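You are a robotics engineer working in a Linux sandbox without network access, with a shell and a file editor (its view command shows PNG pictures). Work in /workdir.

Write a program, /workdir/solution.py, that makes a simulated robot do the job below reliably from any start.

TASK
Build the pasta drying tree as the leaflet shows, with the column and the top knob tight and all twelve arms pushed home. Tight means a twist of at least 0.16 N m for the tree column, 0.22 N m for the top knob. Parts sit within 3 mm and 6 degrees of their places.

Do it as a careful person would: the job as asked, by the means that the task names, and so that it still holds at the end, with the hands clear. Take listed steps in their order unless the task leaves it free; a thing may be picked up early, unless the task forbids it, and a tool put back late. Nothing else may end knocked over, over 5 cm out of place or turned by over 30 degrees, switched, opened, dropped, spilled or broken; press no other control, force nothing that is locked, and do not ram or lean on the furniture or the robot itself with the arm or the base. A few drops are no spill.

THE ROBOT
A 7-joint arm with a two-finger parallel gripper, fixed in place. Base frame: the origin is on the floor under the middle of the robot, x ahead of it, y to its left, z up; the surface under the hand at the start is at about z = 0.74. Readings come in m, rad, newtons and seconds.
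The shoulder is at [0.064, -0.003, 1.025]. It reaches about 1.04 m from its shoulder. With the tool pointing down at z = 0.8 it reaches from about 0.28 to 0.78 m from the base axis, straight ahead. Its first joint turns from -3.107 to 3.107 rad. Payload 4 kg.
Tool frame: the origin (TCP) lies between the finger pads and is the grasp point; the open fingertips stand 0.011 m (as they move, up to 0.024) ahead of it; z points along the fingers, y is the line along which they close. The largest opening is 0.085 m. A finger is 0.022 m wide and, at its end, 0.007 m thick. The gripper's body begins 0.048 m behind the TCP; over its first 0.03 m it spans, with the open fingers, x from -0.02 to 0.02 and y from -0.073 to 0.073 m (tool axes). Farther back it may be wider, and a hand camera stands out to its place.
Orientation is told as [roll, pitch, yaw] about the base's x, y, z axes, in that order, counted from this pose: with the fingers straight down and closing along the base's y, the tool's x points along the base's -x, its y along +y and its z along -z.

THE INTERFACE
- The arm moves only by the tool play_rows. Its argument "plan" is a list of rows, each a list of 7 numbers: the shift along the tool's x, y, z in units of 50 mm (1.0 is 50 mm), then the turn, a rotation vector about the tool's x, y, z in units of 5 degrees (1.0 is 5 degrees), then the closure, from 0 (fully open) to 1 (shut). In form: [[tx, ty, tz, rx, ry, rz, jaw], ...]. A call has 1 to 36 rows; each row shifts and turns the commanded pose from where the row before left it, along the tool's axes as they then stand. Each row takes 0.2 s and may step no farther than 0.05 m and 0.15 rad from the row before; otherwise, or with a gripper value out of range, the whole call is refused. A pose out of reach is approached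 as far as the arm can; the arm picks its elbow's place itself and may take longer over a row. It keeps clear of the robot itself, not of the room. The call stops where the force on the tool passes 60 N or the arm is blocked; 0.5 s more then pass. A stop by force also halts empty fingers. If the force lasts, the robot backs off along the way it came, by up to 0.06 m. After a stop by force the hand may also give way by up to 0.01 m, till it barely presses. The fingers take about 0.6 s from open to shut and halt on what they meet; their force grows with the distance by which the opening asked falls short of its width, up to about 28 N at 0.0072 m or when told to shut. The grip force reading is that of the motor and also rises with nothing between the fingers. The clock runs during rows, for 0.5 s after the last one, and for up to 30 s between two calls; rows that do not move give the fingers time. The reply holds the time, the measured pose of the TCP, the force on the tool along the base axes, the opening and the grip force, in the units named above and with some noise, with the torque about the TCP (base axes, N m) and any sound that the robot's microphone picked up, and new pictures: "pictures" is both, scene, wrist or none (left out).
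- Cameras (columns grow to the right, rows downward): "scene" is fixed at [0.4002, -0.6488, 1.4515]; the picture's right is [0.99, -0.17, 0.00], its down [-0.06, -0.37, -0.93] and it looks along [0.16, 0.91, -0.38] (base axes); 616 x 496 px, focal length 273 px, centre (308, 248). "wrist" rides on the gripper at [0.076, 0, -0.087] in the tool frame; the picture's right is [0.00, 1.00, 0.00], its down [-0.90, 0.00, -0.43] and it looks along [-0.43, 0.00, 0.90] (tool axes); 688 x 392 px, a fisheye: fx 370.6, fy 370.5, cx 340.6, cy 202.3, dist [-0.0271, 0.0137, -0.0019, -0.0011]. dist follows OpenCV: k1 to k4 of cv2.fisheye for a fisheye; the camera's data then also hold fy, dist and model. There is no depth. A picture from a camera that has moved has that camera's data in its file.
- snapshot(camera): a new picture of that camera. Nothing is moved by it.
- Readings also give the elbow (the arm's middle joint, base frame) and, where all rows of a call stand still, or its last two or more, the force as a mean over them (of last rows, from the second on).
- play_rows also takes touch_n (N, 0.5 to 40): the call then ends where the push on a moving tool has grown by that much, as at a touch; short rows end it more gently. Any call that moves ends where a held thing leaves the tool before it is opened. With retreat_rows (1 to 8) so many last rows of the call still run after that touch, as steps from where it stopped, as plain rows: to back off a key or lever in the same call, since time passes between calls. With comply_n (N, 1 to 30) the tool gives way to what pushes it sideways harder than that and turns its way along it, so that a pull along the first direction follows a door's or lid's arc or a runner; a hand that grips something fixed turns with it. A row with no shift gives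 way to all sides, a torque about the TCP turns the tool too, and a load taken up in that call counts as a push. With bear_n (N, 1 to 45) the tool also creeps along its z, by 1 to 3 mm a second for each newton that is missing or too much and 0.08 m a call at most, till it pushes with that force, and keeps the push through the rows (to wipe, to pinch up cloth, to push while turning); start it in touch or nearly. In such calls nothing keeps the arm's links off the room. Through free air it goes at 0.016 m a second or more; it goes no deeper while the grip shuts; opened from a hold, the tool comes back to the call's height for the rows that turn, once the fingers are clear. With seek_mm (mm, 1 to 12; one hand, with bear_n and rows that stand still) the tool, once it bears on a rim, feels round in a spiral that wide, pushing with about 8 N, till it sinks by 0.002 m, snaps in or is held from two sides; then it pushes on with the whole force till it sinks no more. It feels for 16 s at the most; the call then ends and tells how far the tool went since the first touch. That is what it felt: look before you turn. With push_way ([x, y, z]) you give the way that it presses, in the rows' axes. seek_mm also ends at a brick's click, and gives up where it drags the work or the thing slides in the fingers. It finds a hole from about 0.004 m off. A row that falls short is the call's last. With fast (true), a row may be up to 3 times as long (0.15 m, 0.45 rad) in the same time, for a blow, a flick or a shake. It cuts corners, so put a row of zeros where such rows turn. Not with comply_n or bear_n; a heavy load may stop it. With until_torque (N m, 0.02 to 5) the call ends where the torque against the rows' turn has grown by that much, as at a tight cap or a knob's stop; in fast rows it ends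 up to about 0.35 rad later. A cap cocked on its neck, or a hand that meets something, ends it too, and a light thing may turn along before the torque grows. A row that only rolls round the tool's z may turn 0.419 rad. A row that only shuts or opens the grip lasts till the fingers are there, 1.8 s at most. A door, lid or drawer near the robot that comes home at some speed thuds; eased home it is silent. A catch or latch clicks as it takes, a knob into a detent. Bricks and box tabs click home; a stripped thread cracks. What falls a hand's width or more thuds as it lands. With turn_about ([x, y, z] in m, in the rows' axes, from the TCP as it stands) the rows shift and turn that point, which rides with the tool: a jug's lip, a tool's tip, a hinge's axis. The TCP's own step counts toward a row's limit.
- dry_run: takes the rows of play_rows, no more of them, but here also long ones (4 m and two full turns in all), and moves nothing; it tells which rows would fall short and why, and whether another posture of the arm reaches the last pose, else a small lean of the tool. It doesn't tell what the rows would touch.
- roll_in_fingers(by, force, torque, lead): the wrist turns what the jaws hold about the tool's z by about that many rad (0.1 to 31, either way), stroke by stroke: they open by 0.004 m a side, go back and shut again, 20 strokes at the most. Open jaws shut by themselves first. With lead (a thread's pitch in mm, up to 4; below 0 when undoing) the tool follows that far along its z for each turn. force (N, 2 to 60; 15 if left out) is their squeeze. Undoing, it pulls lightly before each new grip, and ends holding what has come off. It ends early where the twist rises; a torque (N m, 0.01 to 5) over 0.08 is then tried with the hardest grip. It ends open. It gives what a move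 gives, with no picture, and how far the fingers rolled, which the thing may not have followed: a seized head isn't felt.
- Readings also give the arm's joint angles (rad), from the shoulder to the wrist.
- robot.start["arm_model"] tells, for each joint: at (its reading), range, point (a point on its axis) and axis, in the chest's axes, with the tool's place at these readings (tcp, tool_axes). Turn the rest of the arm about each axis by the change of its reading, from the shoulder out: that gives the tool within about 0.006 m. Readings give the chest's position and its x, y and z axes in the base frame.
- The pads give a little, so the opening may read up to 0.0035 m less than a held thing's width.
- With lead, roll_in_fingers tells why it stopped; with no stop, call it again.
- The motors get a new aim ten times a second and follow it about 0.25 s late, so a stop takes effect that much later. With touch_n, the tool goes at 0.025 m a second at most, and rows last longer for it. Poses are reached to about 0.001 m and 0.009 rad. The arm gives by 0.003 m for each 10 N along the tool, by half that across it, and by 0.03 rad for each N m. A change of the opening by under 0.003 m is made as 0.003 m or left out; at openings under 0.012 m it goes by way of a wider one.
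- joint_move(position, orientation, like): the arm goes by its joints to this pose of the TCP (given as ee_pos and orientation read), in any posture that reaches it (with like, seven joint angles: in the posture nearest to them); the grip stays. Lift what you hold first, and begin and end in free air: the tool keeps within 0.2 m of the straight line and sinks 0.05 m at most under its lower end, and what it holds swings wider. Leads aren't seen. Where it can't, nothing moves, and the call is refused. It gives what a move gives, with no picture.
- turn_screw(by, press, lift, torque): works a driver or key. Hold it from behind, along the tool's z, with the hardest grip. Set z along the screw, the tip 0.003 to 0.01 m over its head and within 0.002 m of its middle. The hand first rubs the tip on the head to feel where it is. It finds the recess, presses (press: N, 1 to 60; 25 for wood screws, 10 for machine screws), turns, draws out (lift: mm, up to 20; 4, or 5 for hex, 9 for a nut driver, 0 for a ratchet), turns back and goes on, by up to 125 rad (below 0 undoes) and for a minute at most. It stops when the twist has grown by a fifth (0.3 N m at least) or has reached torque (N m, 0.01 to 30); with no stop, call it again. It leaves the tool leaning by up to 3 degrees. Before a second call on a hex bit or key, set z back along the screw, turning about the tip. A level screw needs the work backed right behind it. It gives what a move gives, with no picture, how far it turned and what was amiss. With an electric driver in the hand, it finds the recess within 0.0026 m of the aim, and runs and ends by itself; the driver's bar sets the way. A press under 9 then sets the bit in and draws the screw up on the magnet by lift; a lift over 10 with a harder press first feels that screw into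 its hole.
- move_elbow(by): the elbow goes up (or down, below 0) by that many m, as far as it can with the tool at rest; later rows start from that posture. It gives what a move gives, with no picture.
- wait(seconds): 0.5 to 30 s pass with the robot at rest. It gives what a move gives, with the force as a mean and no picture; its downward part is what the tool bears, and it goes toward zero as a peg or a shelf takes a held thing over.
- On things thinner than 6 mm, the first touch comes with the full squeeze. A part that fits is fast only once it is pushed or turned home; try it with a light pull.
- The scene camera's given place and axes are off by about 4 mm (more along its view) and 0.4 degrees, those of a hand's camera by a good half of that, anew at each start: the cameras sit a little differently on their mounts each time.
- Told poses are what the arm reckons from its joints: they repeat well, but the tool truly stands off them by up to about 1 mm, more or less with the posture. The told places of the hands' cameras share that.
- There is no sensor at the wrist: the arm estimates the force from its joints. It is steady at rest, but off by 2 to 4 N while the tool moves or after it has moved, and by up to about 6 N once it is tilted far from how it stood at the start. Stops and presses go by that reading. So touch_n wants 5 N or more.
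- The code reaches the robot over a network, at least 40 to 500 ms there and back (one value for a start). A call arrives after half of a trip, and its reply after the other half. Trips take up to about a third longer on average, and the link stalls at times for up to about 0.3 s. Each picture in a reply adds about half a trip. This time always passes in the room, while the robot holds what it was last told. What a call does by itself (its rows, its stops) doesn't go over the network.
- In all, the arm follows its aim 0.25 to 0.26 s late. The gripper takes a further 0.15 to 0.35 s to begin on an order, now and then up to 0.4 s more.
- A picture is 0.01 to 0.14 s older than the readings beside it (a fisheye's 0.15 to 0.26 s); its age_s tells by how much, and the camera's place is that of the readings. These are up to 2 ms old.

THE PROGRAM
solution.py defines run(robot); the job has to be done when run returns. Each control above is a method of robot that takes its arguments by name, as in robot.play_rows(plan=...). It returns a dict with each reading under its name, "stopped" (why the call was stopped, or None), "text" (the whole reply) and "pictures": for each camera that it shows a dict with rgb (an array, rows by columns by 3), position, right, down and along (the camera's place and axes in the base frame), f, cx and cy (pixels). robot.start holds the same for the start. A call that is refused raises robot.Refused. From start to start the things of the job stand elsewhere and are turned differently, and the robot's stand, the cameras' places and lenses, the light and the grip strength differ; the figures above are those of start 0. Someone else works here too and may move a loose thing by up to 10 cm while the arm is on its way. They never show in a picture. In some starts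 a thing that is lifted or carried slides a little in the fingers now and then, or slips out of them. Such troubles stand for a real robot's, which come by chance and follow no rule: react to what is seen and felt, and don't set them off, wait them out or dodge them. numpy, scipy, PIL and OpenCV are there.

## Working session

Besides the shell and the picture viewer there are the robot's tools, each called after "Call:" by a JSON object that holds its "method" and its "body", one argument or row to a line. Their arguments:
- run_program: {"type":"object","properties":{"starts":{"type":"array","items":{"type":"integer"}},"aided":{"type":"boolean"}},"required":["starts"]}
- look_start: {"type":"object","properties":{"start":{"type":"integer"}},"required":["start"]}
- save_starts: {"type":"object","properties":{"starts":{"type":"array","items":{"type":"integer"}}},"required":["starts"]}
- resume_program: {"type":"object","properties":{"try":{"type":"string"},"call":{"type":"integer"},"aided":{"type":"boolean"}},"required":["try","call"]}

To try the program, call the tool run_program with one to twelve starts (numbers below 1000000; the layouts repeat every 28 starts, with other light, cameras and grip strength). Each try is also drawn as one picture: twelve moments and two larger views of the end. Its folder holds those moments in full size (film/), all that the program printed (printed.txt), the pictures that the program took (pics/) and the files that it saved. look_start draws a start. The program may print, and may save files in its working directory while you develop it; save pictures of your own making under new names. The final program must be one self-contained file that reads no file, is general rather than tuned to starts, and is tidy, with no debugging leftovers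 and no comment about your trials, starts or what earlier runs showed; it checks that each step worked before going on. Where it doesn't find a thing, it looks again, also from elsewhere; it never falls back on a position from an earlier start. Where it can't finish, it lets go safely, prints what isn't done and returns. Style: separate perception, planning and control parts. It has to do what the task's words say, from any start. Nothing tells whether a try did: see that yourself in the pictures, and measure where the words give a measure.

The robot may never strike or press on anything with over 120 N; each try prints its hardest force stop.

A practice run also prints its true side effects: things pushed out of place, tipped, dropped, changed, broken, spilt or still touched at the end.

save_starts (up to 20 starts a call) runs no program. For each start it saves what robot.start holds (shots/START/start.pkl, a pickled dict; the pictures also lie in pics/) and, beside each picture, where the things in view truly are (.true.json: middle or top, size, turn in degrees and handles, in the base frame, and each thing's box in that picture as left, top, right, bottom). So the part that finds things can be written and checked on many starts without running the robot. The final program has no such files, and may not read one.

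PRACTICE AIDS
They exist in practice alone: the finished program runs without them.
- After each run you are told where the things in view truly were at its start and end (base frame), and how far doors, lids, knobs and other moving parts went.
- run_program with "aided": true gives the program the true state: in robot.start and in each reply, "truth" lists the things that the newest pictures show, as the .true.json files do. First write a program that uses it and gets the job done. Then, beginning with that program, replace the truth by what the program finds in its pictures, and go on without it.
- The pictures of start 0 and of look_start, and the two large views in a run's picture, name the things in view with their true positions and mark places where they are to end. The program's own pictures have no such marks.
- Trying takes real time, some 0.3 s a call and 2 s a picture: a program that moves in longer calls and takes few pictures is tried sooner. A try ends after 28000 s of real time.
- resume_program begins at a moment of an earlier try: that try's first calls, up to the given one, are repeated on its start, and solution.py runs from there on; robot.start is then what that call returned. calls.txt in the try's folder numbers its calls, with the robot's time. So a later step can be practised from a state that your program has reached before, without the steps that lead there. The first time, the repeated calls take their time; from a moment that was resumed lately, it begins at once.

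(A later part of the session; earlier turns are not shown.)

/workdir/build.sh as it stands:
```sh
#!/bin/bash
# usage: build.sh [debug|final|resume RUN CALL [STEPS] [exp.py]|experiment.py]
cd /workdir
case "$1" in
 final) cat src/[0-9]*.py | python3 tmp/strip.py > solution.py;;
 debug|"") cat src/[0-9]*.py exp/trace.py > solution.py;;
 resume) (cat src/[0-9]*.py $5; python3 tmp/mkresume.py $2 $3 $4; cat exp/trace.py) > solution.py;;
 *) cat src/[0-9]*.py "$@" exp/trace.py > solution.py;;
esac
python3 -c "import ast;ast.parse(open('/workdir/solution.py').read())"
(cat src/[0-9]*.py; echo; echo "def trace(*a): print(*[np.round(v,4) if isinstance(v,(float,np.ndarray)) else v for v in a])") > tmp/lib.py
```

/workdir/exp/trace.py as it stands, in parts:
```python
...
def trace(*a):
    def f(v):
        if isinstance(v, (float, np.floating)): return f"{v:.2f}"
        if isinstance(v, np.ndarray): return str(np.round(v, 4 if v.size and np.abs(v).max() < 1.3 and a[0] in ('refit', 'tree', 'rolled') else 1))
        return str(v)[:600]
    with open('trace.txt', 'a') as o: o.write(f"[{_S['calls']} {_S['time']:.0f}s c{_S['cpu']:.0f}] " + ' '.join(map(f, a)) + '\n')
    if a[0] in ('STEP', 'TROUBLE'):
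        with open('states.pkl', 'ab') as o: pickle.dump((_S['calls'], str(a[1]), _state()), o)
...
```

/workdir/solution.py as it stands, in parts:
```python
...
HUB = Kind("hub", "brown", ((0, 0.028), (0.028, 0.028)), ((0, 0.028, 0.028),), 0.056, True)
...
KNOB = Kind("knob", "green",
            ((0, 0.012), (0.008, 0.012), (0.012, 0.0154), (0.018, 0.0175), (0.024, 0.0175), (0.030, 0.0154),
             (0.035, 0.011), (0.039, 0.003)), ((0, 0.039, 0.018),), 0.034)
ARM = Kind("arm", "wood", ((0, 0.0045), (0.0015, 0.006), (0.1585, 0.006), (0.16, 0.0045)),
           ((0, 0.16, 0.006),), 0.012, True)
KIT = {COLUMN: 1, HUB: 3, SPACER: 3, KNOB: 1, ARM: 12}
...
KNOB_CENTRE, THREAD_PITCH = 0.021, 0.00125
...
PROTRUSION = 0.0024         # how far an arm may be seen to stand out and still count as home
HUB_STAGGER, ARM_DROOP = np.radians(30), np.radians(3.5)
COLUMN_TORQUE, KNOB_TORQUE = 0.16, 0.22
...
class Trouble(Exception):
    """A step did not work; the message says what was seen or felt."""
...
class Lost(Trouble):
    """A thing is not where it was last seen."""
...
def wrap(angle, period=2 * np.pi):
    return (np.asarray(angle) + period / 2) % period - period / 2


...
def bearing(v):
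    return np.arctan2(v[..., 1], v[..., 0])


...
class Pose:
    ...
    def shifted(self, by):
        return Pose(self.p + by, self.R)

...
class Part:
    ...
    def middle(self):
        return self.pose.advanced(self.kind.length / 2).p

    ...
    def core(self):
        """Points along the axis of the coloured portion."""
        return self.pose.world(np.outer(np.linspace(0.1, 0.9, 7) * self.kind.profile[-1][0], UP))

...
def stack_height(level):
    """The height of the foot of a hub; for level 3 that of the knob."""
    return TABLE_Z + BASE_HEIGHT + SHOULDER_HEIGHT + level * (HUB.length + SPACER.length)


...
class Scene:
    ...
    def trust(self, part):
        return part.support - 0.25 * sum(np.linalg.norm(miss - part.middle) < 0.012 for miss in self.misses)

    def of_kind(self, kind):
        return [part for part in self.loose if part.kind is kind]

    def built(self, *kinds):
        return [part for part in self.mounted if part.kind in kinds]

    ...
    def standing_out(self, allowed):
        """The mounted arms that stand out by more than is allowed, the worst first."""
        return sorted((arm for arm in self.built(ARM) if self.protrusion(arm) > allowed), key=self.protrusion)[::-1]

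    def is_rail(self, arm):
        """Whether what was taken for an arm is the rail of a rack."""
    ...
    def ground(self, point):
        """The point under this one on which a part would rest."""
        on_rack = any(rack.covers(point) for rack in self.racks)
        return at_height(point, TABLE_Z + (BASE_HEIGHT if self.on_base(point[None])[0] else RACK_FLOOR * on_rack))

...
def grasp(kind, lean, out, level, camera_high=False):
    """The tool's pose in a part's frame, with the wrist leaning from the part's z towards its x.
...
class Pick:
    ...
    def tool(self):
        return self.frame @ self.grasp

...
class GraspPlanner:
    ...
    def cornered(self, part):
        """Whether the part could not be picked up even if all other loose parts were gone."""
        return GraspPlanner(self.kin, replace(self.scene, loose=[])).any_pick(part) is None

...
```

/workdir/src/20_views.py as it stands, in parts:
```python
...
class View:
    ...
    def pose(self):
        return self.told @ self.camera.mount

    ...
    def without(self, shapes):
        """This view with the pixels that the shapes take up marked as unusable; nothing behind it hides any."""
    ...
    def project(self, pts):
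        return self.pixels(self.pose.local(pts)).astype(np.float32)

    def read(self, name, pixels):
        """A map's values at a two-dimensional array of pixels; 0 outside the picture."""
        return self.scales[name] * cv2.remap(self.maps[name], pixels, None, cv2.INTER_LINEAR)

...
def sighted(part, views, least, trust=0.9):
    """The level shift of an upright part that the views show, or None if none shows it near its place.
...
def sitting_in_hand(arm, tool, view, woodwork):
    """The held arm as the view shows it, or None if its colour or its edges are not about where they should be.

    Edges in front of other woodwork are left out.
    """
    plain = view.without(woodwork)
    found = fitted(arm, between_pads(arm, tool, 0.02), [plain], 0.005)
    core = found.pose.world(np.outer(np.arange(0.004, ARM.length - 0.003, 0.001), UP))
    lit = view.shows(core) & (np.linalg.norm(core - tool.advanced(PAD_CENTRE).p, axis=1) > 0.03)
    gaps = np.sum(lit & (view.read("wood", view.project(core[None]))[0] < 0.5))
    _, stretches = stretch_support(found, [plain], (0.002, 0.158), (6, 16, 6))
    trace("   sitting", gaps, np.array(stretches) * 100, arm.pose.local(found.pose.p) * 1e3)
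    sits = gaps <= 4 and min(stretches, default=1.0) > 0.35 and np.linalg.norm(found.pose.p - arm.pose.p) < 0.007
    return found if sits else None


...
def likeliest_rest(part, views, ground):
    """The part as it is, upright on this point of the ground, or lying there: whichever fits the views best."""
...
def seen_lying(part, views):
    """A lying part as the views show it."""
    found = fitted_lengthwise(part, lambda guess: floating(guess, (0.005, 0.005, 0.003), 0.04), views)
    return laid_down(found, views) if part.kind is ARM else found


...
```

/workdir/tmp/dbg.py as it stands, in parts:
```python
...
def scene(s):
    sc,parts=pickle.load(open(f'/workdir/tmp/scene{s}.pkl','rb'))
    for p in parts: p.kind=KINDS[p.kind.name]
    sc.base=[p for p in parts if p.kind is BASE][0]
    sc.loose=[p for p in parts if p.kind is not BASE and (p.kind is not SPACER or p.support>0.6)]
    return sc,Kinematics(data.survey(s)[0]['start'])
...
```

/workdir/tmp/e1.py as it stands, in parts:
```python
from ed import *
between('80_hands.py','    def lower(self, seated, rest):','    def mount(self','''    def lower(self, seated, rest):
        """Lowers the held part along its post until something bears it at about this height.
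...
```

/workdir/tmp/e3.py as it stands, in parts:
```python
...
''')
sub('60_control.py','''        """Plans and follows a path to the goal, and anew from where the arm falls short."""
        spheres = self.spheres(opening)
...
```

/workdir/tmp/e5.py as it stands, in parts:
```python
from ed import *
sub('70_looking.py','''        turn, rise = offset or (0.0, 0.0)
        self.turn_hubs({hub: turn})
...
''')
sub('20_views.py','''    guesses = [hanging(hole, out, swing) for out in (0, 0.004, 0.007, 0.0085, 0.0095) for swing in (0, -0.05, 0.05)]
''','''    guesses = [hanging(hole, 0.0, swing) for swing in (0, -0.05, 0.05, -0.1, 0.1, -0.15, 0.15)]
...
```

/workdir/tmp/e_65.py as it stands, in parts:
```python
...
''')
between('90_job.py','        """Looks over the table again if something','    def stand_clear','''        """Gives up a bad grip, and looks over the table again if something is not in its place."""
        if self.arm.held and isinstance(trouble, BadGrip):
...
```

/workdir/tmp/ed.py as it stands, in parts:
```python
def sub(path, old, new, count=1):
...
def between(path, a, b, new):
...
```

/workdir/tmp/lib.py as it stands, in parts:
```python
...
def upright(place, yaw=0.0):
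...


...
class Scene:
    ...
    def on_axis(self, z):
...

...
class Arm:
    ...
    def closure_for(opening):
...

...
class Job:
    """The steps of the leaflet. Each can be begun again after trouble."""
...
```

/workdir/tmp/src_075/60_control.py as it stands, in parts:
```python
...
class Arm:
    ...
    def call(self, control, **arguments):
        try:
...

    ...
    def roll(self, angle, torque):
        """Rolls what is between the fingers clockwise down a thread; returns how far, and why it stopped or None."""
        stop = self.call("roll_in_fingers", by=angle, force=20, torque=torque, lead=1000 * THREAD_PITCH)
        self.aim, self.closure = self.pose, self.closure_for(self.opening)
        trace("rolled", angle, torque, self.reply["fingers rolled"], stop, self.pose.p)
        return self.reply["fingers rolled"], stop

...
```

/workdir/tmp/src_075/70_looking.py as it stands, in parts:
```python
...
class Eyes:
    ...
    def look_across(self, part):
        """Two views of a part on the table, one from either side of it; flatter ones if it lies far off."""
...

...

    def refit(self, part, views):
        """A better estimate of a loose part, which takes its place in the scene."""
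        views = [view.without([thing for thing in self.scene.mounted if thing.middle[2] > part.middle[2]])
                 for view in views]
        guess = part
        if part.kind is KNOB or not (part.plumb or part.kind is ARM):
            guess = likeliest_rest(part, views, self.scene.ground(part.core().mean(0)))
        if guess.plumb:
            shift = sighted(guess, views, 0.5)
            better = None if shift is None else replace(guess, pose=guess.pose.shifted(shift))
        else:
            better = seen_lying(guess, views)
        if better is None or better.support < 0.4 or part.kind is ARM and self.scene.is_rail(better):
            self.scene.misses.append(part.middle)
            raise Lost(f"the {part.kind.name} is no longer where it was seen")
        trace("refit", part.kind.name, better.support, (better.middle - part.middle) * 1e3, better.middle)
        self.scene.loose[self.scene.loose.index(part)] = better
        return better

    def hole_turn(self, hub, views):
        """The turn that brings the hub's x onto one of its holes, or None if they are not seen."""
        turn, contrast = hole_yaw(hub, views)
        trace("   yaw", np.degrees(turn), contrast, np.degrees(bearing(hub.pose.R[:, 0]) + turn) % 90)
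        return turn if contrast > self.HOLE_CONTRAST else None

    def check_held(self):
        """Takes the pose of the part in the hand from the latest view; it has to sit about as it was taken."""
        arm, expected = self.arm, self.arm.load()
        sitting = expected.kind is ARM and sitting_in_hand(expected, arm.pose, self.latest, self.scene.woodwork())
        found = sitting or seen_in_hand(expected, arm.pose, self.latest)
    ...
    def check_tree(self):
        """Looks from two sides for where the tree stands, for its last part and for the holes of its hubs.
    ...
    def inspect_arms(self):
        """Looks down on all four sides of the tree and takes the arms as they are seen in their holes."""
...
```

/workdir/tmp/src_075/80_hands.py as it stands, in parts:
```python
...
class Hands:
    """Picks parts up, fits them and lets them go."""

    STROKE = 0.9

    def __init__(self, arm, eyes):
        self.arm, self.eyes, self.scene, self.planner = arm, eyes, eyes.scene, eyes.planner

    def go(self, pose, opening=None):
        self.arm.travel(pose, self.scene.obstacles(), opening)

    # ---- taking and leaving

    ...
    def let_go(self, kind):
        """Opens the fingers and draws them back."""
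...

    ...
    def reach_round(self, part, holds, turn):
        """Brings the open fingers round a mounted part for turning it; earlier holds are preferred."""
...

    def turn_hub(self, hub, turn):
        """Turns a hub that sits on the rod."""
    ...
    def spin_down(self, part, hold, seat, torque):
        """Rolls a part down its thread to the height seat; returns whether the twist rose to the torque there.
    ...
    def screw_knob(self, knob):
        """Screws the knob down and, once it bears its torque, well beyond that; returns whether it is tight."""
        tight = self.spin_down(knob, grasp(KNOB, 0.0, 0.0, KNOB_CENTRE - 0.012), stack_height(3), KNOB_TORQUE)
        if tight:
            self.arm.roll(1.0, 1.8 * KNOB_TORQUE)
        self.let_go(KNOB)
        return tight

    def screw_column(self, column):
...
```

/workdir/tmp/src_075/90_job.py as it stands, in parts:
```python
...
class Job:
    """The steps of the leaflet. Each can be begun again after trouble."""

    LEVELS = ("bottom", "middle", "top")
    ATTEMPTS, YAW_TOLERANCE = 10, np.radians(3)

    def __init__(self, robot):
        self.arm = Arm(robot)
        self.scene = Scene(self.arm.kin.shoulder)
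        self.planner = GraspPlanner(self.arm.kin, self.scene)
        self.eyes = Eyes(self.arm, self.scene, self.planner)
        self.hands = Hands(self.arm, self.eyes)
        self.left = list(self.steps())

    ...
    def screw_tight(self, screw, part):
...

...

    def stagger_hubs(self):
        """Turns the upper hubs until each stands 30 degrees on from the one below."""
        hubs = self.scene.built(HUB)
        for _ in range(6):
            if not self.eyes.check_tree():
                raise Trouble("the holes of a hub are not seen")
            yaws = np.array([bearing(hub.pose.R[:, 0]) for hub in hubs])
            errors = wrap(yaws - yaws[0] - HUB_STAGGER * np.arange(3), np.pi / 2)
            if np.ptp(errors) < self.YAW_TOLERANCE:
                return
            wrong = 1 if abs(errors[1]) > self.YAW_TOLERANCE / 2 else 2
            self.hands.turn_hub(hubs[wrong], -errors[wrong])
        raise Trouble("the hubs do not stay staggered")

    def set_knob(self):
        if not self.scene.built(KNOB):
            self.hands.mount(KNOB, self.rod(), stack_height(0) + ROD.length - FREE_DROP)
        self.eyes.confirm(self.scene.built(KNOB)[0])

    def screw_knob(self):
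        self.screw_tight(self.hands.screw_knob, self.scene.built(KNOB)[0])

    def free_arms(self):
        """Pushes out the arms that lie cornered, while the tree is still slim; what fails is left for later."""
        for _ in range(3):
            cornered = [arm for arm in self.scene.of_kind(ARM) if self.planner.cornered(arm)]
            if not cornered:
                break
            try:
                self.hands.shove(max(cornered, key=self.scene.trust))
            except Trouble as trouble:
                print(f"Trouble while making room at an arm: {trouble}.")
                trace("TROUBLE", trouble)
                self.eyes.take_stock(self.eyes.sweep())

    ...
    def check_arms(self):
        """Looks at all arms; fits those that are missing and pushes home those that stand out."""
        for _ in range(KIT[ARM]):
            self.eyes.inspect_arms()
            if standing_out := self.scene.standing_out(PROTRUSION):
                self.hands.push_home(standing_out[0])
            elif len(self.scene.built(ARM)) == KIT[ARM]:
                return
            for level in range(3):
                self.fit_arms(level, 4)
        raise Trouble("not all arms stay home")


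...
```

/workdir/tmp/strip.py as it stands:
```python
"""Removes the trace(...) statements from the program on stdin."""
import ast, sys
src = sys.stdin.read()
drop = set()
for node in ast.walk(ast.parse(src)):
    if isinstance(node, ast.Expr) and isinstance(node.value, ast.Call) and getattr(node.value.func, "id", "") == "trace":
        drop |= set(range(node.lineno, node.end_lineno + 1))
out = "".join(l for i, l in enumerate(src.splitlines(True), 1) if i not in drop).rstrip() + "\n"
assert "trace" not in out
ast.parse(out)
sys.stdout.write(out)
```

View /workdir/tmp/o.png

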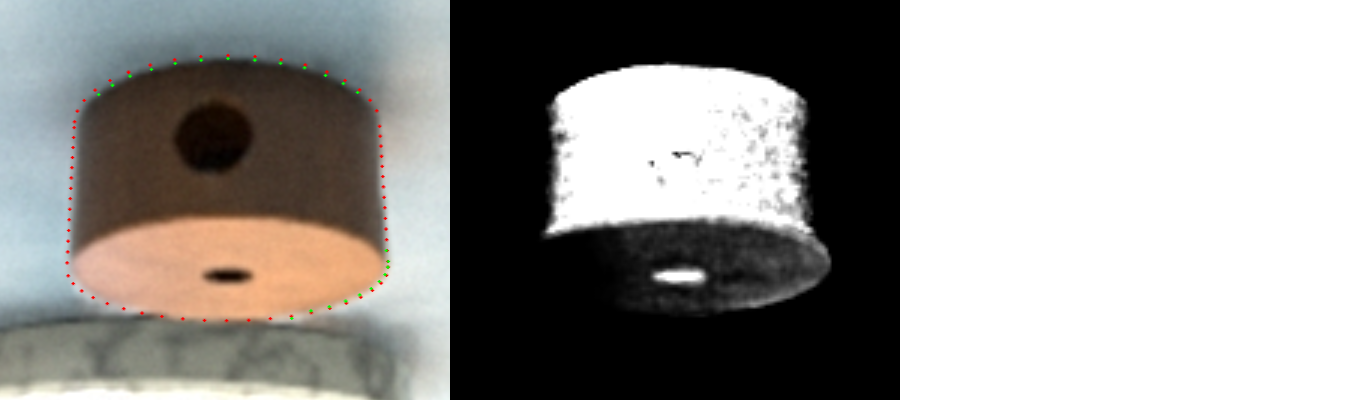

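```bash
cd /workdir/tmp; cat > e.py <<'EOF'
from ed import *
between('70_looking.py','    def refit(self, part, views):','    def hole_turn(','''    def refit(self, part, views):
        """A better estimate of a loose part, which takes its place in the scene.

        A part that the views do not show is looked at again from both sides, and then has to show clearly.
        """
        better = self.seen_again(part, views, 0.4)
        with contextlib.suppress(NoWay):
            better = better or self.seen_again(part, self.look_across(part), 0.6)
        if better is None:
            self.scene.misses.append(part.middle)
            raise Lost(f"the {part.kind.name} is no longer where it was seen")
        trace("refit", part.kind.name, better.support, (better.middle - part.middle) * 1e3, better.middle)
        self.scene.loose[self.scene.loose.index(part)] = better
        return better

    def seen_again(self, part, views, least):
        """A loose part as the views show it near its place with at least this support, or None."""
        views = [view.without([thing for thing in self.scene.mounted if thing.middle[2] > part.middle[2]])
                 for view in views]
        if part.kind is KNOB or not (part.plumb or part.kind is ARM):
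            part = likeliest_rest(part, views, self.scene.ground(part.core().mean(0)))
        if part.plumb:
            shift = sighted(part, views, 0.5)
            return None if shift is None else replace(part, pose=part.pose.shifted(shift))
        found = seen_lying(part, views)
        trace("   lying", found.support)
        return None if found.support < least or part.kind is ARM and self.scene.is_rail(found) else found

''')
sub('20_views.py','''    gaps = np.sum(lit & (view.read("wood", view.project(core[None]))[0] < 0.5))
''','''    lanes = core + np.outer((-0.0035, 0.0, 0.0035), tool.R[:, 1])[:, None]
    gaps = np.sum(lit & (view.read("wood", view.project(lanes)).max(0) < 0.5))
''')
sub('90_job.py','''            cornered = [arm for arm in self.scene.of_kind(ARM) if self.planner.cornered(arm)]
''','''            cornered = [arm for arm in self.scene.of_kind(ARM)
                        if self.scene.trust(arm) > 0.6 and self.planner.cornered(arm)]
''')
sub('90_job.py','''    ATTEMPTS, YAW_TOLERANCE = 10, np.radians(3)
''','''    ATTEMPTS, YAW_TOLERANCE, DRAG_TOLERANCE = 10, np.radians(3), np.radians(4.5)
''')
between('90_job.py','    def stagger_hubs(self):','    def set_knob(','''    def stagger_errors(self):
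        """How far each hub is turned off its place, counted from the bottom one."""
        yaws = np.array([bearing(hub.pose.R[:, 0]) for hub in self.scene.built(HUB)])
        return wrap(yaws - yaws[0] - HUB_STAGGER * np.arange(3), np.pi / 2)

    def stagger_hubs(self):
        """Turns the upper hubs until each stands 30 degrees on from the one below."""
        for _ in range(6):
            if not self.eyes.check_tree():
                raise Trouble("the holes of a hub are not seen")
            errors = self.stagger_errors()
            if np.ptp(errors) < self.YAW_TOLERANCE:
                return
            wrong = 1 if abs(errors[1]) > self.YAW_TOLERANCE / 2 else 2
            self.hands.turn_hub(self.scene.built(HUB)[wrong], -errors[wrong])
        raise Trouble("the hubs do not stay staggered")

''')
sub('90_job.py','''    def screw_knob(self):
        self.screw_tight(self.hands.screw_knob, self.scene.built(KNOB)[0])
''','''    def screw_knob(self):
        """Screws the knob tight; if that turns a hub, the knob is eased and the hubs are staggered for a new attempt."""
        knob = self.scene.built(KNOB)[0]
        self.screw_tight(self.hands.screw_knob, knob)
        if np.ptp(self.stagger_errors()) > self.DRAG_TOLERANCE:
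            self.hands.ease_knob(knob)
            self.stagger_hubs()
            raise Trouble("a hub has turned with the knob")
''')
sub('90_job.py','''        """Looks at all arms; fits those that are missing and pushes home those that stand out."""
        for _ in range(KIT[ARM]):
            self.eyes.inspect_arms()
            if standing_out := self.scene.standing_out(PROTRUSION):
''','''        """Looks at all arms; fits those that are missing and pushes home those that stand out, at first even barely."""
        for allowed in PROTRUSION * np.r_[0.65, 0.65, np.ones(10)]:
            self.eyes.inspect_arms()
            if standing_out := self.scene.standing_out(allowed):
''')
sub('80_hands.py','''        tight = self.spin_down(knob, grasp(KNOB, 0.0, 0.0, KNOB_CENTRE - 0.012), stack_height(3), KNOB_TORQUE)
        if tight:
            self.arm.roll(1.0, 1.8 * KNOB_TORQUE)
        self.let_go(KNOB)
        return tight
''','''        tight = self.spin_down(knob, self.KNOB_HOLD, stack_height(3), KNOB_TORQUE)
        if tight:
            self.arm.roll(1.0, 1.8 * KNOB_TORQUE)
        self.let_go(KNOB)
        return tight

    def ease_knob(self, knob):
        """Undoes the knob by half a turn, which frees the hubs."""
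        self.reach_round(knob, [self.KNOB_HOLD], 1.5)
        self.arm.roll(-np.pi, 3 * KNOB_TORQUE)
        self.let_go(KNOB)
''')
sub('80_hands.py','''    STROKE = 0.9
''','''    STROKE, KNOB_HOLD = 0.9, grasp(KNOB, 0.0, 0.0, KNOB_CENTRE - 0.012)
''')
sub('60_control.py','''        """Rolls what is between the fingers clockwise down a thread; returns how far, and why it stopped or None."""
        stop = self.call("roll_in_fingers", by=angle, force=20, torque=torque, lead=1000 * THREAD_PITCH)
''','''        """Rolls what is between the fingers down a thread, below 0 up it; returns how far, and why it stopped or None."""
        lead = float(np.copysign(1000 * THREAD_PITCH, angle))
        stop = self.call("roll_in_fingers", by=angle, force=20, torque=torque, lead=lead)
''')
EOF
python3 e.py; cat mkresume.py; cat ../exp/trace.py; cd ..; ./build.sh resume 075_start626 338 2; tail -80 solution.py | head -50
```

```text
import sys,pickle,glob,base64,zlib
d=sorted(glob.glob(f'/workdir/runs/{sys.argv[1]}*'))[0]; call=int(sys.argv[2]); out=[]
with open(d+'/states.pkl','rb') as h:
    try:
        while True: out.append(pickle.load(h))
    except EOFError: pass
c,name,b=[o for o in out if o[0]==call][0]
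print('resume at',c,name,file=sys.stderr)
print(f"\n_RESUME={base64.b64encode(zlib.compress(b))!r}\n_CALL={call}\n_STEPS={int(sys.argv[3]) if len(sys.argv)>3 else 99}\n")


import os, pickle, io, sys, time as _time
np.set_printoptions(precision=4, suppress=True, linewidth=250)
_S = dict(robot=None, calls=0, time=0, truth=None, job=None, cpu=0.0, last=None)
class _P(pickle.Pickler):
    def persistent_id(s, o):
        if isinstance(o, type) and globals().get(o.__name__) is o and o.__module__ == Pose.__module__: return ('c', o.__name__)
        if isinstance(o, Kind) and globals().get(o.name.upper()) is o: return ('c', o.name.upper())
def _state():
    j = _S['job']
    if j is None: return None
    b = io.BytesIO(); e = j.eyes
    _P(b).dump(dict(scene=e.scene, camera=e.camera, kin=e.kin, bearings=e.bearings, held=e.arm.held, aim=e.arm.aim, closure=e.arm.closure, left=len(j.left), sweeps=e.sweeps))
    return b.getvalue()
def trace(*a):
    def f(v):
        if isinstance(v, (float, np.floating)): return f"{v:.2f}"
        if isinstance(v, np.ndarray): return str(np.round(v, 4 if v.size and np.abs(v).max() < 1.3 and a[0] in ('refit', 'tree', 'rolled') else 1))
        return str(v)[:600]
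    with open('trace.txt', 'a') as o: o.write(f"[{_S['calls']} {_S['time']:.0f}s c{_S['cpu']:.0f}] " + ' '.join(map(f, a)) + '\n')
    if a[0] in ('STEP', 'TROUBLE'):
        with open('states.pkl', 'ab') as o: pickle.dump((_S['calls'], str(a[1]), _state()), o)
class _Spy:
    def __init__(s, r): s.r = r; s.start = r.start; s.Refused = r.Refused
    def __getattr__(s, n):
        def call(**k):
            before = _state() if k.get('pictures') else None
            if _S['last'] is not None: _S['cpu'] += _time.process_time() - _S['last']
            r = getattr(s.r, n)(**k); _S['calls'] += 1; _S['time'] = r['time']
            if r.get('truth'): _S.setdefault('recent', []).append(r['truth'])
            odd = [l.split(';')[0] for l in r['text'].split('\n') if l.split(':')[0] not in ('stops so far','time','ee_pos','orientation','force','ft_torque','width','grip_force','joint angles','elbow','chest position','chest axes','truth','mean force','joints allow a turn about the tool\'s z of') and not l.startswith('picture') and l.strip() and not (n == 'roll_in_fingers' and l.split(':')[0] in ('fingers rolled', 'strokes')) and not (n == 'move_elbow' and l.startswith('out of reach')) and 'torque grew' not in l and 'changed by as much' not in l]
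            if odd: trace('   !', n, ' | '.join(odd))
            with open('calls.pkl', 'ab') as o:
                pickle.dump(dict(n=n, i=_S['calls'], k={a: b for a, b in k.items() if a != 'plan'}, rows=len(k.get('plan', ())), r={a: b for a, b in r.items() if a != 'pictures'}, state=before, pic={a: b for a, b in r['pictures']['wrist'].items() if a != 'rgb'} if r.get('pictures') else None), o)
            _S['last'] = _time.process_time()
            return r
        return call
_init = Job.__init__
def _new(self, robot):
    st = None
    if '_RESUME' in globals():
        import base64, zlib
        class _U(pickle.Unpickler):
            def persistent_load(s, pid): return globals()[pid[1]]
        st = _U(io.BytesIO(zlib.decompress(base64.b64decode(_RESUME)))).load()
        Kinematics.__init__ = lambda k, start: k.__dict__.update(st['kin'].__dict__)
    _init(self, robot); _S['job'] = self
    if st:
        self.scene.__dict__.update(st['scene'].__dict__)
        self.eyes.camera, self.eyes.bearings, self.eyes.sweeps = st['camera'], st['bearings'], st['sweeps']
        self.arm.held, self.arm.aim, self.arm.closure = st['held'], st['aim'], st['closure']
        self.left = self.left[-st['left']:][:_STEPS]; _S['calls'] = _CALL
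Job.__init__ = _new
_run = run
def run(robot):
    _run(_Spy(robot))
        for allowed in PROTRUSION * np.r_[0.65, 0.65, np.ones(10)]:
            self.eyes.inspect_arms()
            if standing_out := self.scene.standing_out(allowed):
                self.hands.push_home(standing_out[0])
            elif len(self.scene.built(ARM)) == KIT[ARM]:
                return
            for level in range(3):
                self.fit_arms(level, 4)
        raise Trouble("not all arms stay home")


def run(robot):
    job = Job(robot)
    try:
        job.work()
    finally:
        job.stand_clear()
        print("Not done: " + "; ".join(name for name, _ in job.left) + "." if job.left else "The tree is built.")

_RESUME=b'eJzNmXlcE0kWxwNJAEHWUfFYELwdEBV3VHQkTnGoiEFQ8BbUJDQmGJKYBBUUEBfveICtKJ6MgDIq6w1qoBSPHRUZjiDIoYAIqJAGR0cHlEznIhhHpxnZ/dh/JP3qV9X9vu+9rupU1lH2jLYiqY5w1FZCFbEQHoJKDFiohOqrOt+IzrKLQpWiiYjND+EGIEJU0psXEiwIHbWExRcio4JDuGIOQyhkhKKSrkuECIvPE4mFISwxuhu/iqonKjHmBai77EbppA2omwET3YT6oLZ0Azp5A8o2k1ADxKECRDnEMHACumWzWiVLDGiol5fXdAV+qD7oJDHK3OLWt+RUs1/wrVQw0q3fiyrH4SDa3Ps/KNIIUFyWUMUMJhdB2YYSsit/dTsGioAvUrVTZipPdIKBAGWbss2VvrG7tfesD36vd7ePxx3fVAVO3lxgudD4LEh1rwyzSK1V38vA589G0skbVWOnuZg0xSsUGHgZ3yoyspoMSZpDYwOtTvrsoeYKYUoobAY38DOu9p7//YWfVz4AfVTfNW2X1Qw35iKMQC4ixkPAtm6jZw/EzUE6c9inr//m2KR+sZG1YFKxxWN7l1xI6X128+Qx9Sr32CM/F4gVjlNv0ilysO7k3bKhCdeA/0H/5v67ZGCrARZQtRLCvtXeg2OvYOBi6caeiu1J0KDZ761NhqwtYEhGVlzzFLkmEOyxn0lXSlP+DKYA2PntzHptmw2KjgkmmRbd0IaQKmSwlotQfxz0bwZhaM1zhc+lCtB399UIhUcubF8Pnw+CPJVc1LvfSfhjjsPo9a+wNjiNDbQ6sWr4XBASlczHroF0mw0vZqWn6hXC3yW/njLu7pDqCoBdDv89eUgJIE5+un7IYWb8FWDHGXo2qUBHrrGBVv9fkyMSCpOhnQMYQnH7yWE5hxegElxdfKcohQ5E5hQriBvlUwni5zV1ee+Q3oHIaMn+ipxYZCTGohCBgI+DuQPM3mp1QAxV2RjMD+GJkQBN1W/SIW3DeY3cvD3nzPD6QuLkAzcHnBHW/d+J2YfcQaO6SVXYenDkaXNcv5AsHIxbfMWDyCRnUaiojeTvB6OW1chXv9dV+Ui1Dfpo9E4hM/Kd6eI2xecL4e6szDxi6dBAAI6i8qQCnvCcXxd26UUbhMaGWv1rSVtwbQu+EhAh23WkdZXDsnq4fg/WWBxW3kb2b7UNtfpXlLbLqtlNTgAu1mj39fBdubAXnOZeXidvg9DYQKt/LWlTrdp+GAGyUteSxIToF/CCfPDzYXN0hXdObYMyjf4VpW32kyR8mmz82tJGoXt5f2nebuGzPzuGCJqxn8WYYckxNI2LUN/lD/UOoSESKpevfLX/04WO7OIzo4OUZ8r2PA6eVQ1O7MwstH6TC071Wxjg9JjIut49UVQYXozQ5tseqlhwCIOG1dWev92/AerpVZkZ/Bia1tboQD8a2igQe+46Tjb+3itzJ2k5kNnt7zE5qwSeueJe+uw3ImQOMQPWBKyNhdkkUOEflQLZi571i8DfXi1X+JmPi5oB129j0WWvMeB49P59z3UpQOabEJDSqlsNzSafWj11fSzUkWElyeL4C1adRLaj9Xnd2E0y0Bz03RZb30eQeM64gZ4jImz8pZc4i7+bLcNg1/pmh/fIFWhnETbqmx0xNDONfVGtA4Xq0JEZf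ZQzLK+k1JFl0klkKSdnkvlxxeD099g874GJHahG0kUP5ti8XVJn8yenDwQVwH0pGyfXhsth1W6rgqdBITStrdGJkOViSdknpJ2VM3MPB37+U7DvPO91Xk1FB8hWUMdXeVO3SwcvqD3hPb4Kto7dPMbO+zmsLxW2NPSJpmltjQ5a9cioH5PB22ULd9R2EtmjNPvb87pXAuMikwGbN6R1oBpN58kLJP+IkW5ozPKIFuTCn/ZvjhjYIIf/HBY73G2QkHZCY2t0Ijlb961LdmpaJ5Fd5u93+ympBOT0H2nW8KAjz5mt5amoLGsPaVJR6vCnbzBo6pT8A+lWMpxfVll2OiGGprUT1Tp4p0dG/piMvpXGzznXSWTNZJMYA+8qYDRx0TWnmlJwLLLy/qZhRH7b9N3V20IhS4NRtzNynbbnQL/3D7fulcvhkQRPGxovDpwqu2M+sScGxz7leThycoALtclnSkm7anT0bUC3prdb2xpaecuK5pZ1EtkY3wHR9sufgHjWlq4HZhQD9WYJEbKSeydm35fESDMtK9faW1yFgfMXFZjmY9BYNsHm6CN/GkdjS9U6eK+XM8pHOWtY0dDrPDO4k8g8/zv13IVu5WCTQ+jb0NVFsKZ2+tFGPhEyQOormBuXDM/eepl4sOg0DC8+nmvxHAOZdrwWiSUCH7gUXu3xEgPS8095Q3NPg0jXp/ta3+jI5uauuuiQkNxuPWuYxEuouevaSWQZCRlrJ9HKgHHYhLwFL3+GxHO2M+z1+seHYmjW9hu2Z/6eCrN6WG1tbcRAQs2Z61G9ZtG0to1aJ/AO0mD468HRaPdOIhtH+n2Nn9sTYN/1QkPc0cIOVGPLzmySIV6N0zMqtyVEXoW1vqHD43MxSD6IrrKbs5hWp7E91DqBubE+VCCL9fhR+Q5pFMwRiRD1HuEnfR+NpD0wFuaBWdu+rTBZma65ssb3T476RbGCHS3OA002gyLe+hIdVbfw7KWBgjxAreyVnhZJdJSh36E1d5bnAXszD54z98NRSAhTYsRiBCNChnLLy3QagxfgpjZ1O2JU1bYRSjidLZGxI9IDXcGRQ+c89+8dDxKw5MLlCTT41+lcuqw8tUWBAesx6Y/6yhWZYeGWtucOLwXdrhn0HHHLAMj27mx+h+uvyXvvDspZBE/a5hehh5fCMdXUCnbOIrDYuSXlrQLTboKZqv4AWCLm4N67Q7jSWQnuDm+V+ylPNqJ4F/JyDk9FTufwkGCGmMMS6cjZxuzuEmqIQIAIUbaJxEjEYnAZQnQ37qybyb1BEUzbxhKAd/dBJZRAvhBBg4IMSSSlWD2yPLu0v0wrsvGw6kSBc9K5hzkFahH3wYSJMIQc3jJVpbX1uijiXOfzLkNVr7ZWZ9nECT+43QEfto781x7bksOP9Vqt126MN/V6ptea78D4ZnZgk15r8+D8dw/mP9S7W/TrREoX+xq9VrOHFVuTUzC91mmLd5gMQl+pWxGcGeEGoF4SMoMTTLx03ByjmpzxX5PXR0xzcLKSAitjD6ZzbROBmWDdwPuBM9YzgNl0Xl0zXgLruuwMvbHHBaYNnpy9sAtuZ7ztxTdnwtH1x7qW2P8Cq2liw8f4t/ppEEh/tY2TLumCQe3+KYvLF4XgKXUHhS3ZDFp9hITCRQLFKL0bXgerEEQgQunUkFF/AGLBPc0='
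_CALL=338
_STEPS=2



import os, pickle, io, sys, time as _time
np.set_printoptions(precision=4, suppress=True, linewidth=250)
_S = dict(robot=None, calls=0, time=0, truth=None, job=None, cpu=0.0, last=None)
class _P(pickle.Pickler):
    def persistent_id(s, o):
        if isinstance(o, type) and globals().get(o.__name__) is o and o.__module__ == Pose.__module__: return ('c', o.__name__)
        if isinstance(o, Kind) and globals().get(o.name.upper()) is o: return ('c', o.name.upper())
def _state():
    j = _S['job']
    if j is None: return None
    b = io.BytesIO(); e = j.eyes
    _P(b).dump(dict(scene=e.scene, camera=e.camera, kin=e.kin, bearings=e.bearings, held=e.arm.held, aim=e.arm.aim, closure=e.arm.closure, left=len(j.left), sweeps=e.sweeps))
    return b.getvalue()
def trace(*a):
    def f(v):
        if isinstance(v, (float, np.floating)): return f"{v:.2f}"
        if isinstance(v, np.ndarray): return str(np.round(v, 4 if v.size and np.abs(v).max() < 1.3 and a[0] in ('refit', 'tree', 'rolled') else 1))
        return str(v)[:600]
    with open('trace.txt', 'a') as o: o.write(f"[{_S['calls']} {_S['time']:.0f}s c{_S['cpu']:.0f}] " + ' '.join(map(f, a)) + '\n')
    if a[0] in ('STEP', 'TROUBLE'):
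        with open('states.pkl', 'ab') as o: pickle.dump((_S['calls'], str(a[1]), _state()), o)
class _Spy:
    def __init__(s, r): s.r = r; s.start = r.start; s.Refused = r.Refused
    def __getattr__(s, n):
        def call(**k):resume at 338 screwing the knob tight
```

```bash
cd /workdir; cat > exp/knob.py <<'EOF'

Job.free_arms = Job.screw_knob
EOF
./build.sh resume 075_start626 353 1 exp/knob.py
```

```text
resume at 353 making room at the arms
```

Call:
{"method": "resume_program", "body": {
  "try": "075_start626",
  "call": 353
}}

```text
start 626: the program ran to its end; ended at 3292 s after 928 calls; force stops 0; side effects: none; picture: runs/076_start626/film.png
truly, at the start (base frame, m): marble base middle [0.542, 0.094, 0.759], turned 173.0 degrees; arm hub middle [0.355, 0.57, 0.754], turned -58.0 degrees; tree spacer middle [0.342, 0.228, 0.75], turned -140.0 degrees; drying arm middle [0.647, 0.342, 0.746], turned 81.0 degrees; drying arm middle [0.495, 0.456, 0.761], turned 167.0 degrees; drying arm middle [0.616, 0.573, 0.746], turned -34.0 degrees; drying arm middle [0.528, 0.388, 0.762], turned -6.0 degrees; arm hub middle [0.356, 0.453, 0.754], turned -30.0 degrees; tree spacer middle [0.676, 0.067, 0.75], turned -147.0 degrees; drying arm middle [0.523, 0.347, 0.762], turned -6.0 degrees; drying arm middle [0.31, 0.064, 0.746], turned -18.0 degrees; drying arm middle [0.544, -0.414, 0.746], turned -177.0 degrees; drying arm middle [0.522, -0.19, 0.762], turned 3.0 degrees; arm hub middle [0.335, 0.336, 0.754], turned -39.0 degrees; tree spacer middle [0.273, -0.096, 0.75], turned -149.0 degrees; drying arm middle [0.457, -0.071, 0.746], turned 165.0 degrees
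truly, at the end (base frame, m): marble base middle [0.542, 0.094, 0.759], turned 173.0 degrees; arm hub middle [0.542, 0.094, 0.947], turned -125.0 degrees; drying arm middle [0.647, 0.342, 0.746], turned 81.0 degrees; drying arm middle [0.495, 0.456, 0.761], turned 167.0 degrees; drying arm middle [0.616, 0.573, 0.746], turned -34.0 degrees; drying arm middle [0.528, 0.388, 0.762], turned -6.0 degrees; arm hub middle [0.542, 0.094, 0.995], turned 171.0 degrees; drying arm middle [0.523, 0.347, 0.762], turned -6.0 degrees; drying arm middle [0.31, 0.064, 0.746], turned -18.0 degrees; drying arm middle [0.544, -0.414, 0.746], turned -177.0 degrees; drying arm middle [0.522, -0.19, 0.762], turned 3.0 degrees; arm hub middle [0.542, 0.093, 0.899], turned 116.0 degrees; tree spacer middle [0.542, 0.093, 1.019], turned 145.0 degrees; drying arm middle [0.457, -0.071, 0.746], turned 165.0 degrees; drying arm middle [0.313, -0.394, 0.746], turned 96.0 degrees; drying arm middle [0.413, -0.402, 0.746], turned 93.0 degrees
Trouble while making room at the arms: the hubs do not stay staggered.
Trouble while making room at the arms: the hubs do not stay staggered.
Trouble while making room at the arms: the hubs do not stay staggered.
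Trouble while making room at the arms: the hubs do not stay staggered.
Trouble while making room at the arms: the hubs do not stay staggered.
Trouble while making room at the arms: the hubs do not stay staggered.
Trouble while making room at the arms: the hubs do not stay staggered.
Trouble while making room at the arms: the hubs do not stay staggered.
Trouble while making room at the arms: the hubs do not stay staggered.
Trouble while making room at the arms: the hubs do not stay staggered.
Not done: making room at the arms.
```

```bash
cd /workdir; cut -c1-220 runs/076_start626/trace.txt | grep -v sighted | head -90
```

```text
[353 0s c0] STEP making room at the arms
[357 1114s c0]    ! roll_in_fingers stopped: the twist at the wrist rose to the torque asked for
[357 1114s c0] rolled 8.00 0.22 0.00 the twist at the wrist rose to the torque asked for [0.5404 0.0949 1.0602]
[358 1126s c0]    ! roll_in_fingers stopped: the twist at the wrist rose to the torque asked for
[358 1126s c0] rolled 1.00 0.40 0.02 the twist at the wrist rose to the torque asked for [0.5404 0.0952 1.0603]
[364 1136s c0] tree [-0.0985  0.1426  0.    ] [0.5399 0.0948 0.74  ]
[364 1136s c0]    yaw -1.19 0.47 89.90
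[364 1136s c0]    yaw -0.90 0.51 27.88
[364 1136s c0]    yaw -1.35 0.53 53.55
[368 1157s c1] rolled -3.14 0.66 -3.14 None [0.5427 0.0925 1.0616]
[374 1168s c1] tree [ 1.7 -0.9  0. ] [0.5417 0.0939 0.74  ]
[374 1168s c1]    yaw -0.55 0.42 89.35
[374 1168s c1]    yaw -0.19 0.46 27.69
[374 1168s c1]    yaw 0.55 0.51 54.10
[385 1189s c1] tree [0.1676 0.034  0.    ] [0.5418 0.094  0.74  ]
[385 1189s c1]    yaw 2.03 0.48 1.38
[385 1189s c1]    yaw 0.42 0.51 29.77
[385 1189s c1]    yaw 2.29 0.50 56.39
[396 1210s c2] tree [ 0.0008 -0.4935  0.    ] [0.5418 0.0935 0.74  ]
[396 1210s c2]    yaw 1.30 0.47 2.68
[396 1210s c2]    yaw -0.04 0.49 31.34
[396 1210s c2]    yaw 1.03 0.52 57.42
[407 1230s c2] tree [ 0.2112 -0.194   0.    ] [0.542  0.0933 0.74  ]
[407 1230s c2]    yaw 5.42 0.47 8.10
[407 1230s c2]    yaw 5.09 0.49 36.42
[407 1230s c2]    yaw 0.10 0.51 62.79
[418 1250s c3] tree [0.0033 0.1463 0.    ] [0.542  0.0934 0.74  ]
[418 1250s c3]    yaw 1.24 0.48 9.34
[418 1250s c3]    yaw -0.27 0.49 37.83
[418 1250s c3]    yaw 1.61 0.51 64.40
[429 1269s c3] tree [-0.1326 -0.5762  0.    ] [0.5419 0.0928 0.74  ]
[429 1269s c3]    yaw 1.76 0.51 11.10
[429 1269s c3]    yaw 0.04 0.49 39.37
[429 1269s c3]    yaw 1.85 0.53 66.25
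[436 1282s c4] TROUBLE the hubs do not stay staggered
[440 1310s c4]    ! roll_in_fingers stopped: the twist at the wrist rose to the torque asked for
[440 1310s c4] rolled 8.00 0.22 3.21 the twist at the wrist rose to the torque asked for [0.5412 0.0936 1.0597]
[441 1325s c4]    ! roll_in_fingers stopped: the twist at the wrist rose to the torque asked for
[441 1325s c4] rolled 1.00 0.40 0.35 the twist at the wrist rose to the torque asked for [0.5412 0.0938 1.0599]
[447 1336s c5] tree [-1.8  1.4  0. ] [0.5401 0.0942 0.74  ]
[447 1336s c5]    yaw -12.37 0.42 88.73
[447 1336s c5]    yaw -13.60 0.45 27.50
[447 1336s c5]    yaw -12.60 0.46 53.65
[451 1356s c5] rolled -3.14 0.66 -3.14 None [0.5423 0.0931 1.0616]
[457 1367s c5] tree [ 1.5 -0.3  0. ] [0.5416 0.0939 0.74  ]
[457 1367s c5]    yaw -0.89 0.46 87.84
[457 1367s c5]    yaw -1.06 0.48 26.44
[457 1367s c5]    yaw -0.62 0.51 53.03
[468 1388s c6] tree [ 0.1375 -0.1089  0.    ] [0.5418 0.0938 0.74  ]
[468 1388s c6]    yaw 5.23 0.43 3.07
[468 1388s c6]    yaw 5.25 0.46 31.69
[468 1388s c6]    yaw -0.14 0.48 57.70
[479 1409s c6] tree [ 0.0456 -0.1272  0.    ] [0.5418 0.0937 0.74  ]
[479 1409s c6]    yaw 5.57 0.48 8.63
[479 1409s c6]    yaw 5.42 0.47 37.11
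[479 1409s c6]    yaw 0.47 0.52 63.54
[490 1429s c7] tree [ 0.0351 -0.5632  0.    ] [0.5418 0.0931 0.74  ]
[490 1429s c7]    yaw 1.48 0.48 10.11
[490 1429s c7]    yaw -0.10 0.51 38.53
[490 1429s c7]    yaw 1.98 0.52 65.52
[501 1448s c7] tree [ 0.2983 -0.2549  0.    ] [0.5421 0.0929 0.74  ]
[501 1448s c7]    yaw 1.49 0.49 11.60
[501 1448s c7]    yaw 0.28 0.50 40.39
[501 1448s c7]    yaw 1.57 0.53 67.09
[512 1469s c8] tree [-0.2474  0.6192  0.    ] [0.5419 0.0935 0.74  ]
[512 1469s c8]    yaw 4.87 0.46 16.47
[512 1469s c8]    yaw 4.29 0.45 44.67
[512 1469s c8]    yaw -0.60 0.53 71.00
[519 1483s c8] TROUBLE the hubs do not stay staggered
[542 1526s c9] tree [-1.4  0.9  0. ] [0.5405 0.0944 0.74  ]
[542 1526s c9]    yaw 2.06 0.42 18.53
[542 1526s c9]    yaw 1.27 0.38 47.74
[542 1526s c9]    yaw 2.78 0.46 73.78
[542 1526s c9] stock a0.99 a0.99 a0.99 a0.98 a0.98 a0.98 a0.95 a0.94 a0.93 a0.91 a0.91 a0.84
[546 1568s c16]    ! roll_in_fingers stopped: the twist at the wrist rose to the torque asked for
[546 1568s c16] rolled 8.00 0.22 3.04 the twist at the wrist rose to the torque asked for [0.5416 0.094  1.0604]
[547 1580s c16]    ! roll_in_fingers stopped: the twist at the wrist rose to the torque asked for
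[547 1580s c16] rolled 1.00 0.40 0.02 the twist at the wrist rose to the torque asked for [0.5417 0.0939 1.0606]
[553 1591s c17] tree [-0.6369  0.2617  0.    ] [0.5399 0.0947 0.74  ]
[553 1591s c17]    yaw -19.42 0.46 89.11
[553 1591s c17]    yaw -20.47 0.48 27.27
[553 1591s c17]    yaw -20.70 0.41 53.08
[557 1611s c17] rolled -3.14 0.66 -3.14 None [0.5426 0.0924 1.0615]
[564 1622s c17] tree [ 1.7 -0.7  0. ] [0.5416 0.094  0.74  ]
[564 1622s c17]    yaw -0.02 0.46 89.09
[564 1622s c17]    yaw 0.31 0.53 27.58
[564 1622s c17]    yaw 0.72 0.53 53.81
[575 1642s c18] tree [ 0.2153 -0.3642  0.    ] [0.5418 0.0937 0.74  ]
[575 1642s c18]    yaw 0.77 0.44 89.86
[575 1642s c18]    yaw -0.39 0.48 28.70
```

```bash
cd /workdir; sed -n 338,350p runs/075_start626/calls.txt | cut -c1-150; cat > exp/knob.py <<'EOF'

def _exp(self):
    arm, hands = self.arm, self.hands
    arm.aim = arm.pose; arm.closure = arm.closure_for(arm.opening)
    knob = self.scene.built(KNOB)[0]
    def check(tag):
        self.eyes.check_tree(); e = self.stagger_errors(); trace(tag, np.degrees(e)); return e
    arm.roll(9.68, 0.06)
    knob.pose = upright(self.scene.on_axis(stack_height(3)))
    hands.let_go(KNOB)
    e = check('light')
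    if np.ptp(e) > np.radians(3):
        hands.reach_round(knob, [hands.KNOB_HOLD], 1.5)
        arm.roll(-2.0, 0.3)
        hands.let_go(KNOB)
        e = check('eased')
        hands.turn_hub(self.scene.built(HUB)[2], -e[2])
        check('turned')
        hands.spin_down(knob, hands.KNOB_HOLD, stack_height(3), 0.06)
        hands.let_go(KNOB)
        check('light2')
    hands.screw_knob(knob)
    check('tight')
Job.screw_knob = _exp
Job.ATTEMPTS = 1
EOF
./build.sh resume 075_start626 338 1 exp/knob.py
```

```text
338 875.1 s play_rows
339 877.6 s play_rows
340 878.9 s play_rows
341 881.0 s play_rows
342 931.6 s roll_in_fingers
343 994.2 s roll_in_fingers
344 1045.0 s roll_in_fingers
345 1046.0 s move_elbow
346 1072.0 s roll_in_fingers
347 1084.9 s roll_in_fingers
348 1086.2 s play_rows
349 1088.1 s play_rows
350 1091.1 s play_rows
resume at 338 screwing the knob tight
```

Call:
{"method": "resume_program", "body": {
  "try": "075_start626",
  "call": 345
}}

```text
start 626: the program ran to its end; ended at 1219 s after 51 calls; force stops 0; side effects: none; picture: runs/077_start626/film.png
truly, at the start (base frame, m): marble base middle [0.542, 0.094, 0.759], turned 173.0 degrees; arm hub middle [0.355, 0.57, 0.754], turned -58.0 degrees; tree spacer middle [0.342, 0.228, 0.75], turned -140.0 degrees; drying arm middle [0.647, 0.342, 0.746], turned 81.0 degrees; drying arm middle [0.495, 0.456, 0.761], turned 167.0 degrees; drying arm middle [0.616, 0.573, 0.746], turned -34.0 degrees; drying arm middle [0.528, 0.388, 0.762], turned -6.0 degrees; arm hub middle [0.356, 0.453, 0.754], turned -30.0 degrees; tree spacer middle [0.676, 0.067, 0.75], turned -147.0 degrees; drying arm middle [0.523, 0.347, 0.762], turned -6.0 degrees; drying arm middle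 [0.31, 0.064, 0.746], turned -18.0 degrees; drying arm middle [0.544, -0.414, 0.746], turned -177.0 degrees; drying arm middle [0.522, -0.19, 0.762], turned 3.0 degrees; arm hub middle [0.335, 0.336, 0.754], turned -39.0 degrees; tree spacer middle [0.273, -0.096, 0.75], turned -149.0 degrees; drying arm middle [0.457, -0.071, 0.746], turned 165.0 degrees
truly, at the end (base frame, m): marble base middle [0.542, 0.094, 0.759], turned 173.0 degrees; arm hub middle [0.541, 0.093, 0.946], turned 29.0 degrees; drying arm middle [0.647, 0.342, 0.746], turned 81.0 degrees; drying arm middle [0.495, 0.456, 0.761], turned 167.0 degrees; drying arm middle [0.616, 0.573, 0.746], turned -34.0 degrees; drying arm middle [0.528, 0.388, 0.762], turned -6.0 degrees; arm hub middle [0.542, 0.093, 0.994], turned -30.0 degrees; drying arm middle [0.523, 0.347, 0.762], turned -6.0 degrees; drying arm middle [0.31, 0.064, 0.746], turned -18.0 degrees; drying arm middle [0.544, -0.414, 0.746], turned -177.0 degrees; drying arm middle [0.522, -0.19, 0.762], turned 3.0 degrees; arm hub middle [0.541, 0.094, 0.898], turned -90.0 degrees; tree spacer middle [0.542, 0.093, 1.018], turned -56.0 degrees; drying arm middle [0.457, -0.071, 0.746], turned 165.0 degrees; drying arm middle [0.313, -0.394, 0.746], turned 96.0 degrees; drying arm middle [0.413, -0.402, 0.746], turned 93.0 degrees
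The tree is built.
```

```bash
cd /workdir; cut -c1-220 runs/077_start626/trace.txt | grep -v sighted | head -90
```

```text
[338 0s c0] STEP screwing the knob tight
[339 1071s c0]    ! roll_in_fingers stopped: the twist at the wrist rose to the torque asked for
[339 1071s c0] rolled 9.68 0.06 1.24 the twist at the wrist rose to the torque asked for [0.5414 0.0937 1.0614]
[345 1081s c0] tree [-1.1959  0.011   0.    ] [0.5401 0.0945 0.74  ]
[345 1081s c0]    yaw 0.49 0.45 89.06
[345 1081s c0]    yaw -0.48 0.48 26.95
[345 1081s c0]    yaw -6.13 0.47 53.18
[345 1081s c0] light [ 0.  -2.1 -5.9]
[349 1101s c1] rolled -2.00 0.30 -2.01 None [0.5409 0.0927 1.0615]
[355 1111s c1] tree [ 1.3 -0.5  0. ] [0.5414 0.094  0.74  ]
[355 1111s c1]    yaw -0.84 0.49 88.22
[355 1111s c1]    yaw -0.26 0.53 26.69
[355 1111s c1]    yaw 0.49 0.52 53.67
[355 1111s c1] eased [ 0.  -1.5 -4.6]
[366 1132s c1] tree [0.0091 0.1329 0.    ] [0.5414 0.0941 0.74  ]
[366 1132s c1]    yaw 0.11 0.43 88.33
[366 1132s c1]    yaw 0.28 0.46 26.97
[366 1132s c1]    yaw 0.44 0.49 58.66
[366 1132s c1] turned [ 0.  -1.4  0.3]
[370 1157s c2]    ! roll_in_fingers stopped: the twist at the wrist rose to the torque asked for
[370 1157s c2] rolled 8.00 0.06 1.85 the twist at the wrist rose to the torque asked for [0.5415 0.094  1.0611]
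[376 1168s c2] tree [-0.1043 -0.5371  0.    ] [0.5413 0.0936 0.74  ]
[376 1168s c2]    yaw 0.06 0.49 88.39
[376 1168s c2]    yaw -0.65 0.49 26.32
[376 1168s c2]    yaw 0.67 0.53 59.33
[376 1168s c2] light2 [ 0.  -2.1  0.9]
[380 1191s c2]    ! roll_in_fingers stopped: the twist at the wrist rose to the torque asked for
[380 1191s c2] rolled 8.00 0.22 0.73 the twist at the wrist rose to the torque asked for [0.5413 0.0942 1.0598]
[381 1204s c2]    ! roll_in_fingers stopped: the twist at the wrist rose to the torque asked for
[381 1204s c2] rolled 1.00 0.40 0.02 the twist at the wrist rose to the torque asked for [0.5414 0.0946 1.06  ]
[387 1214s c2] tree [ 0.1845 -0.187   0.    ] [0.5415 0.0934 0.74  ]
[387 1214s c2]    yaw 1.49 0.53 89.88
[387 1214s c2]    yaw 1.58 0.49 27.89
[387 1214s c2]    yaw 1.44 0.54 60.78
[387 1214s c2] tight [ 0.  -2.   0.9]
```

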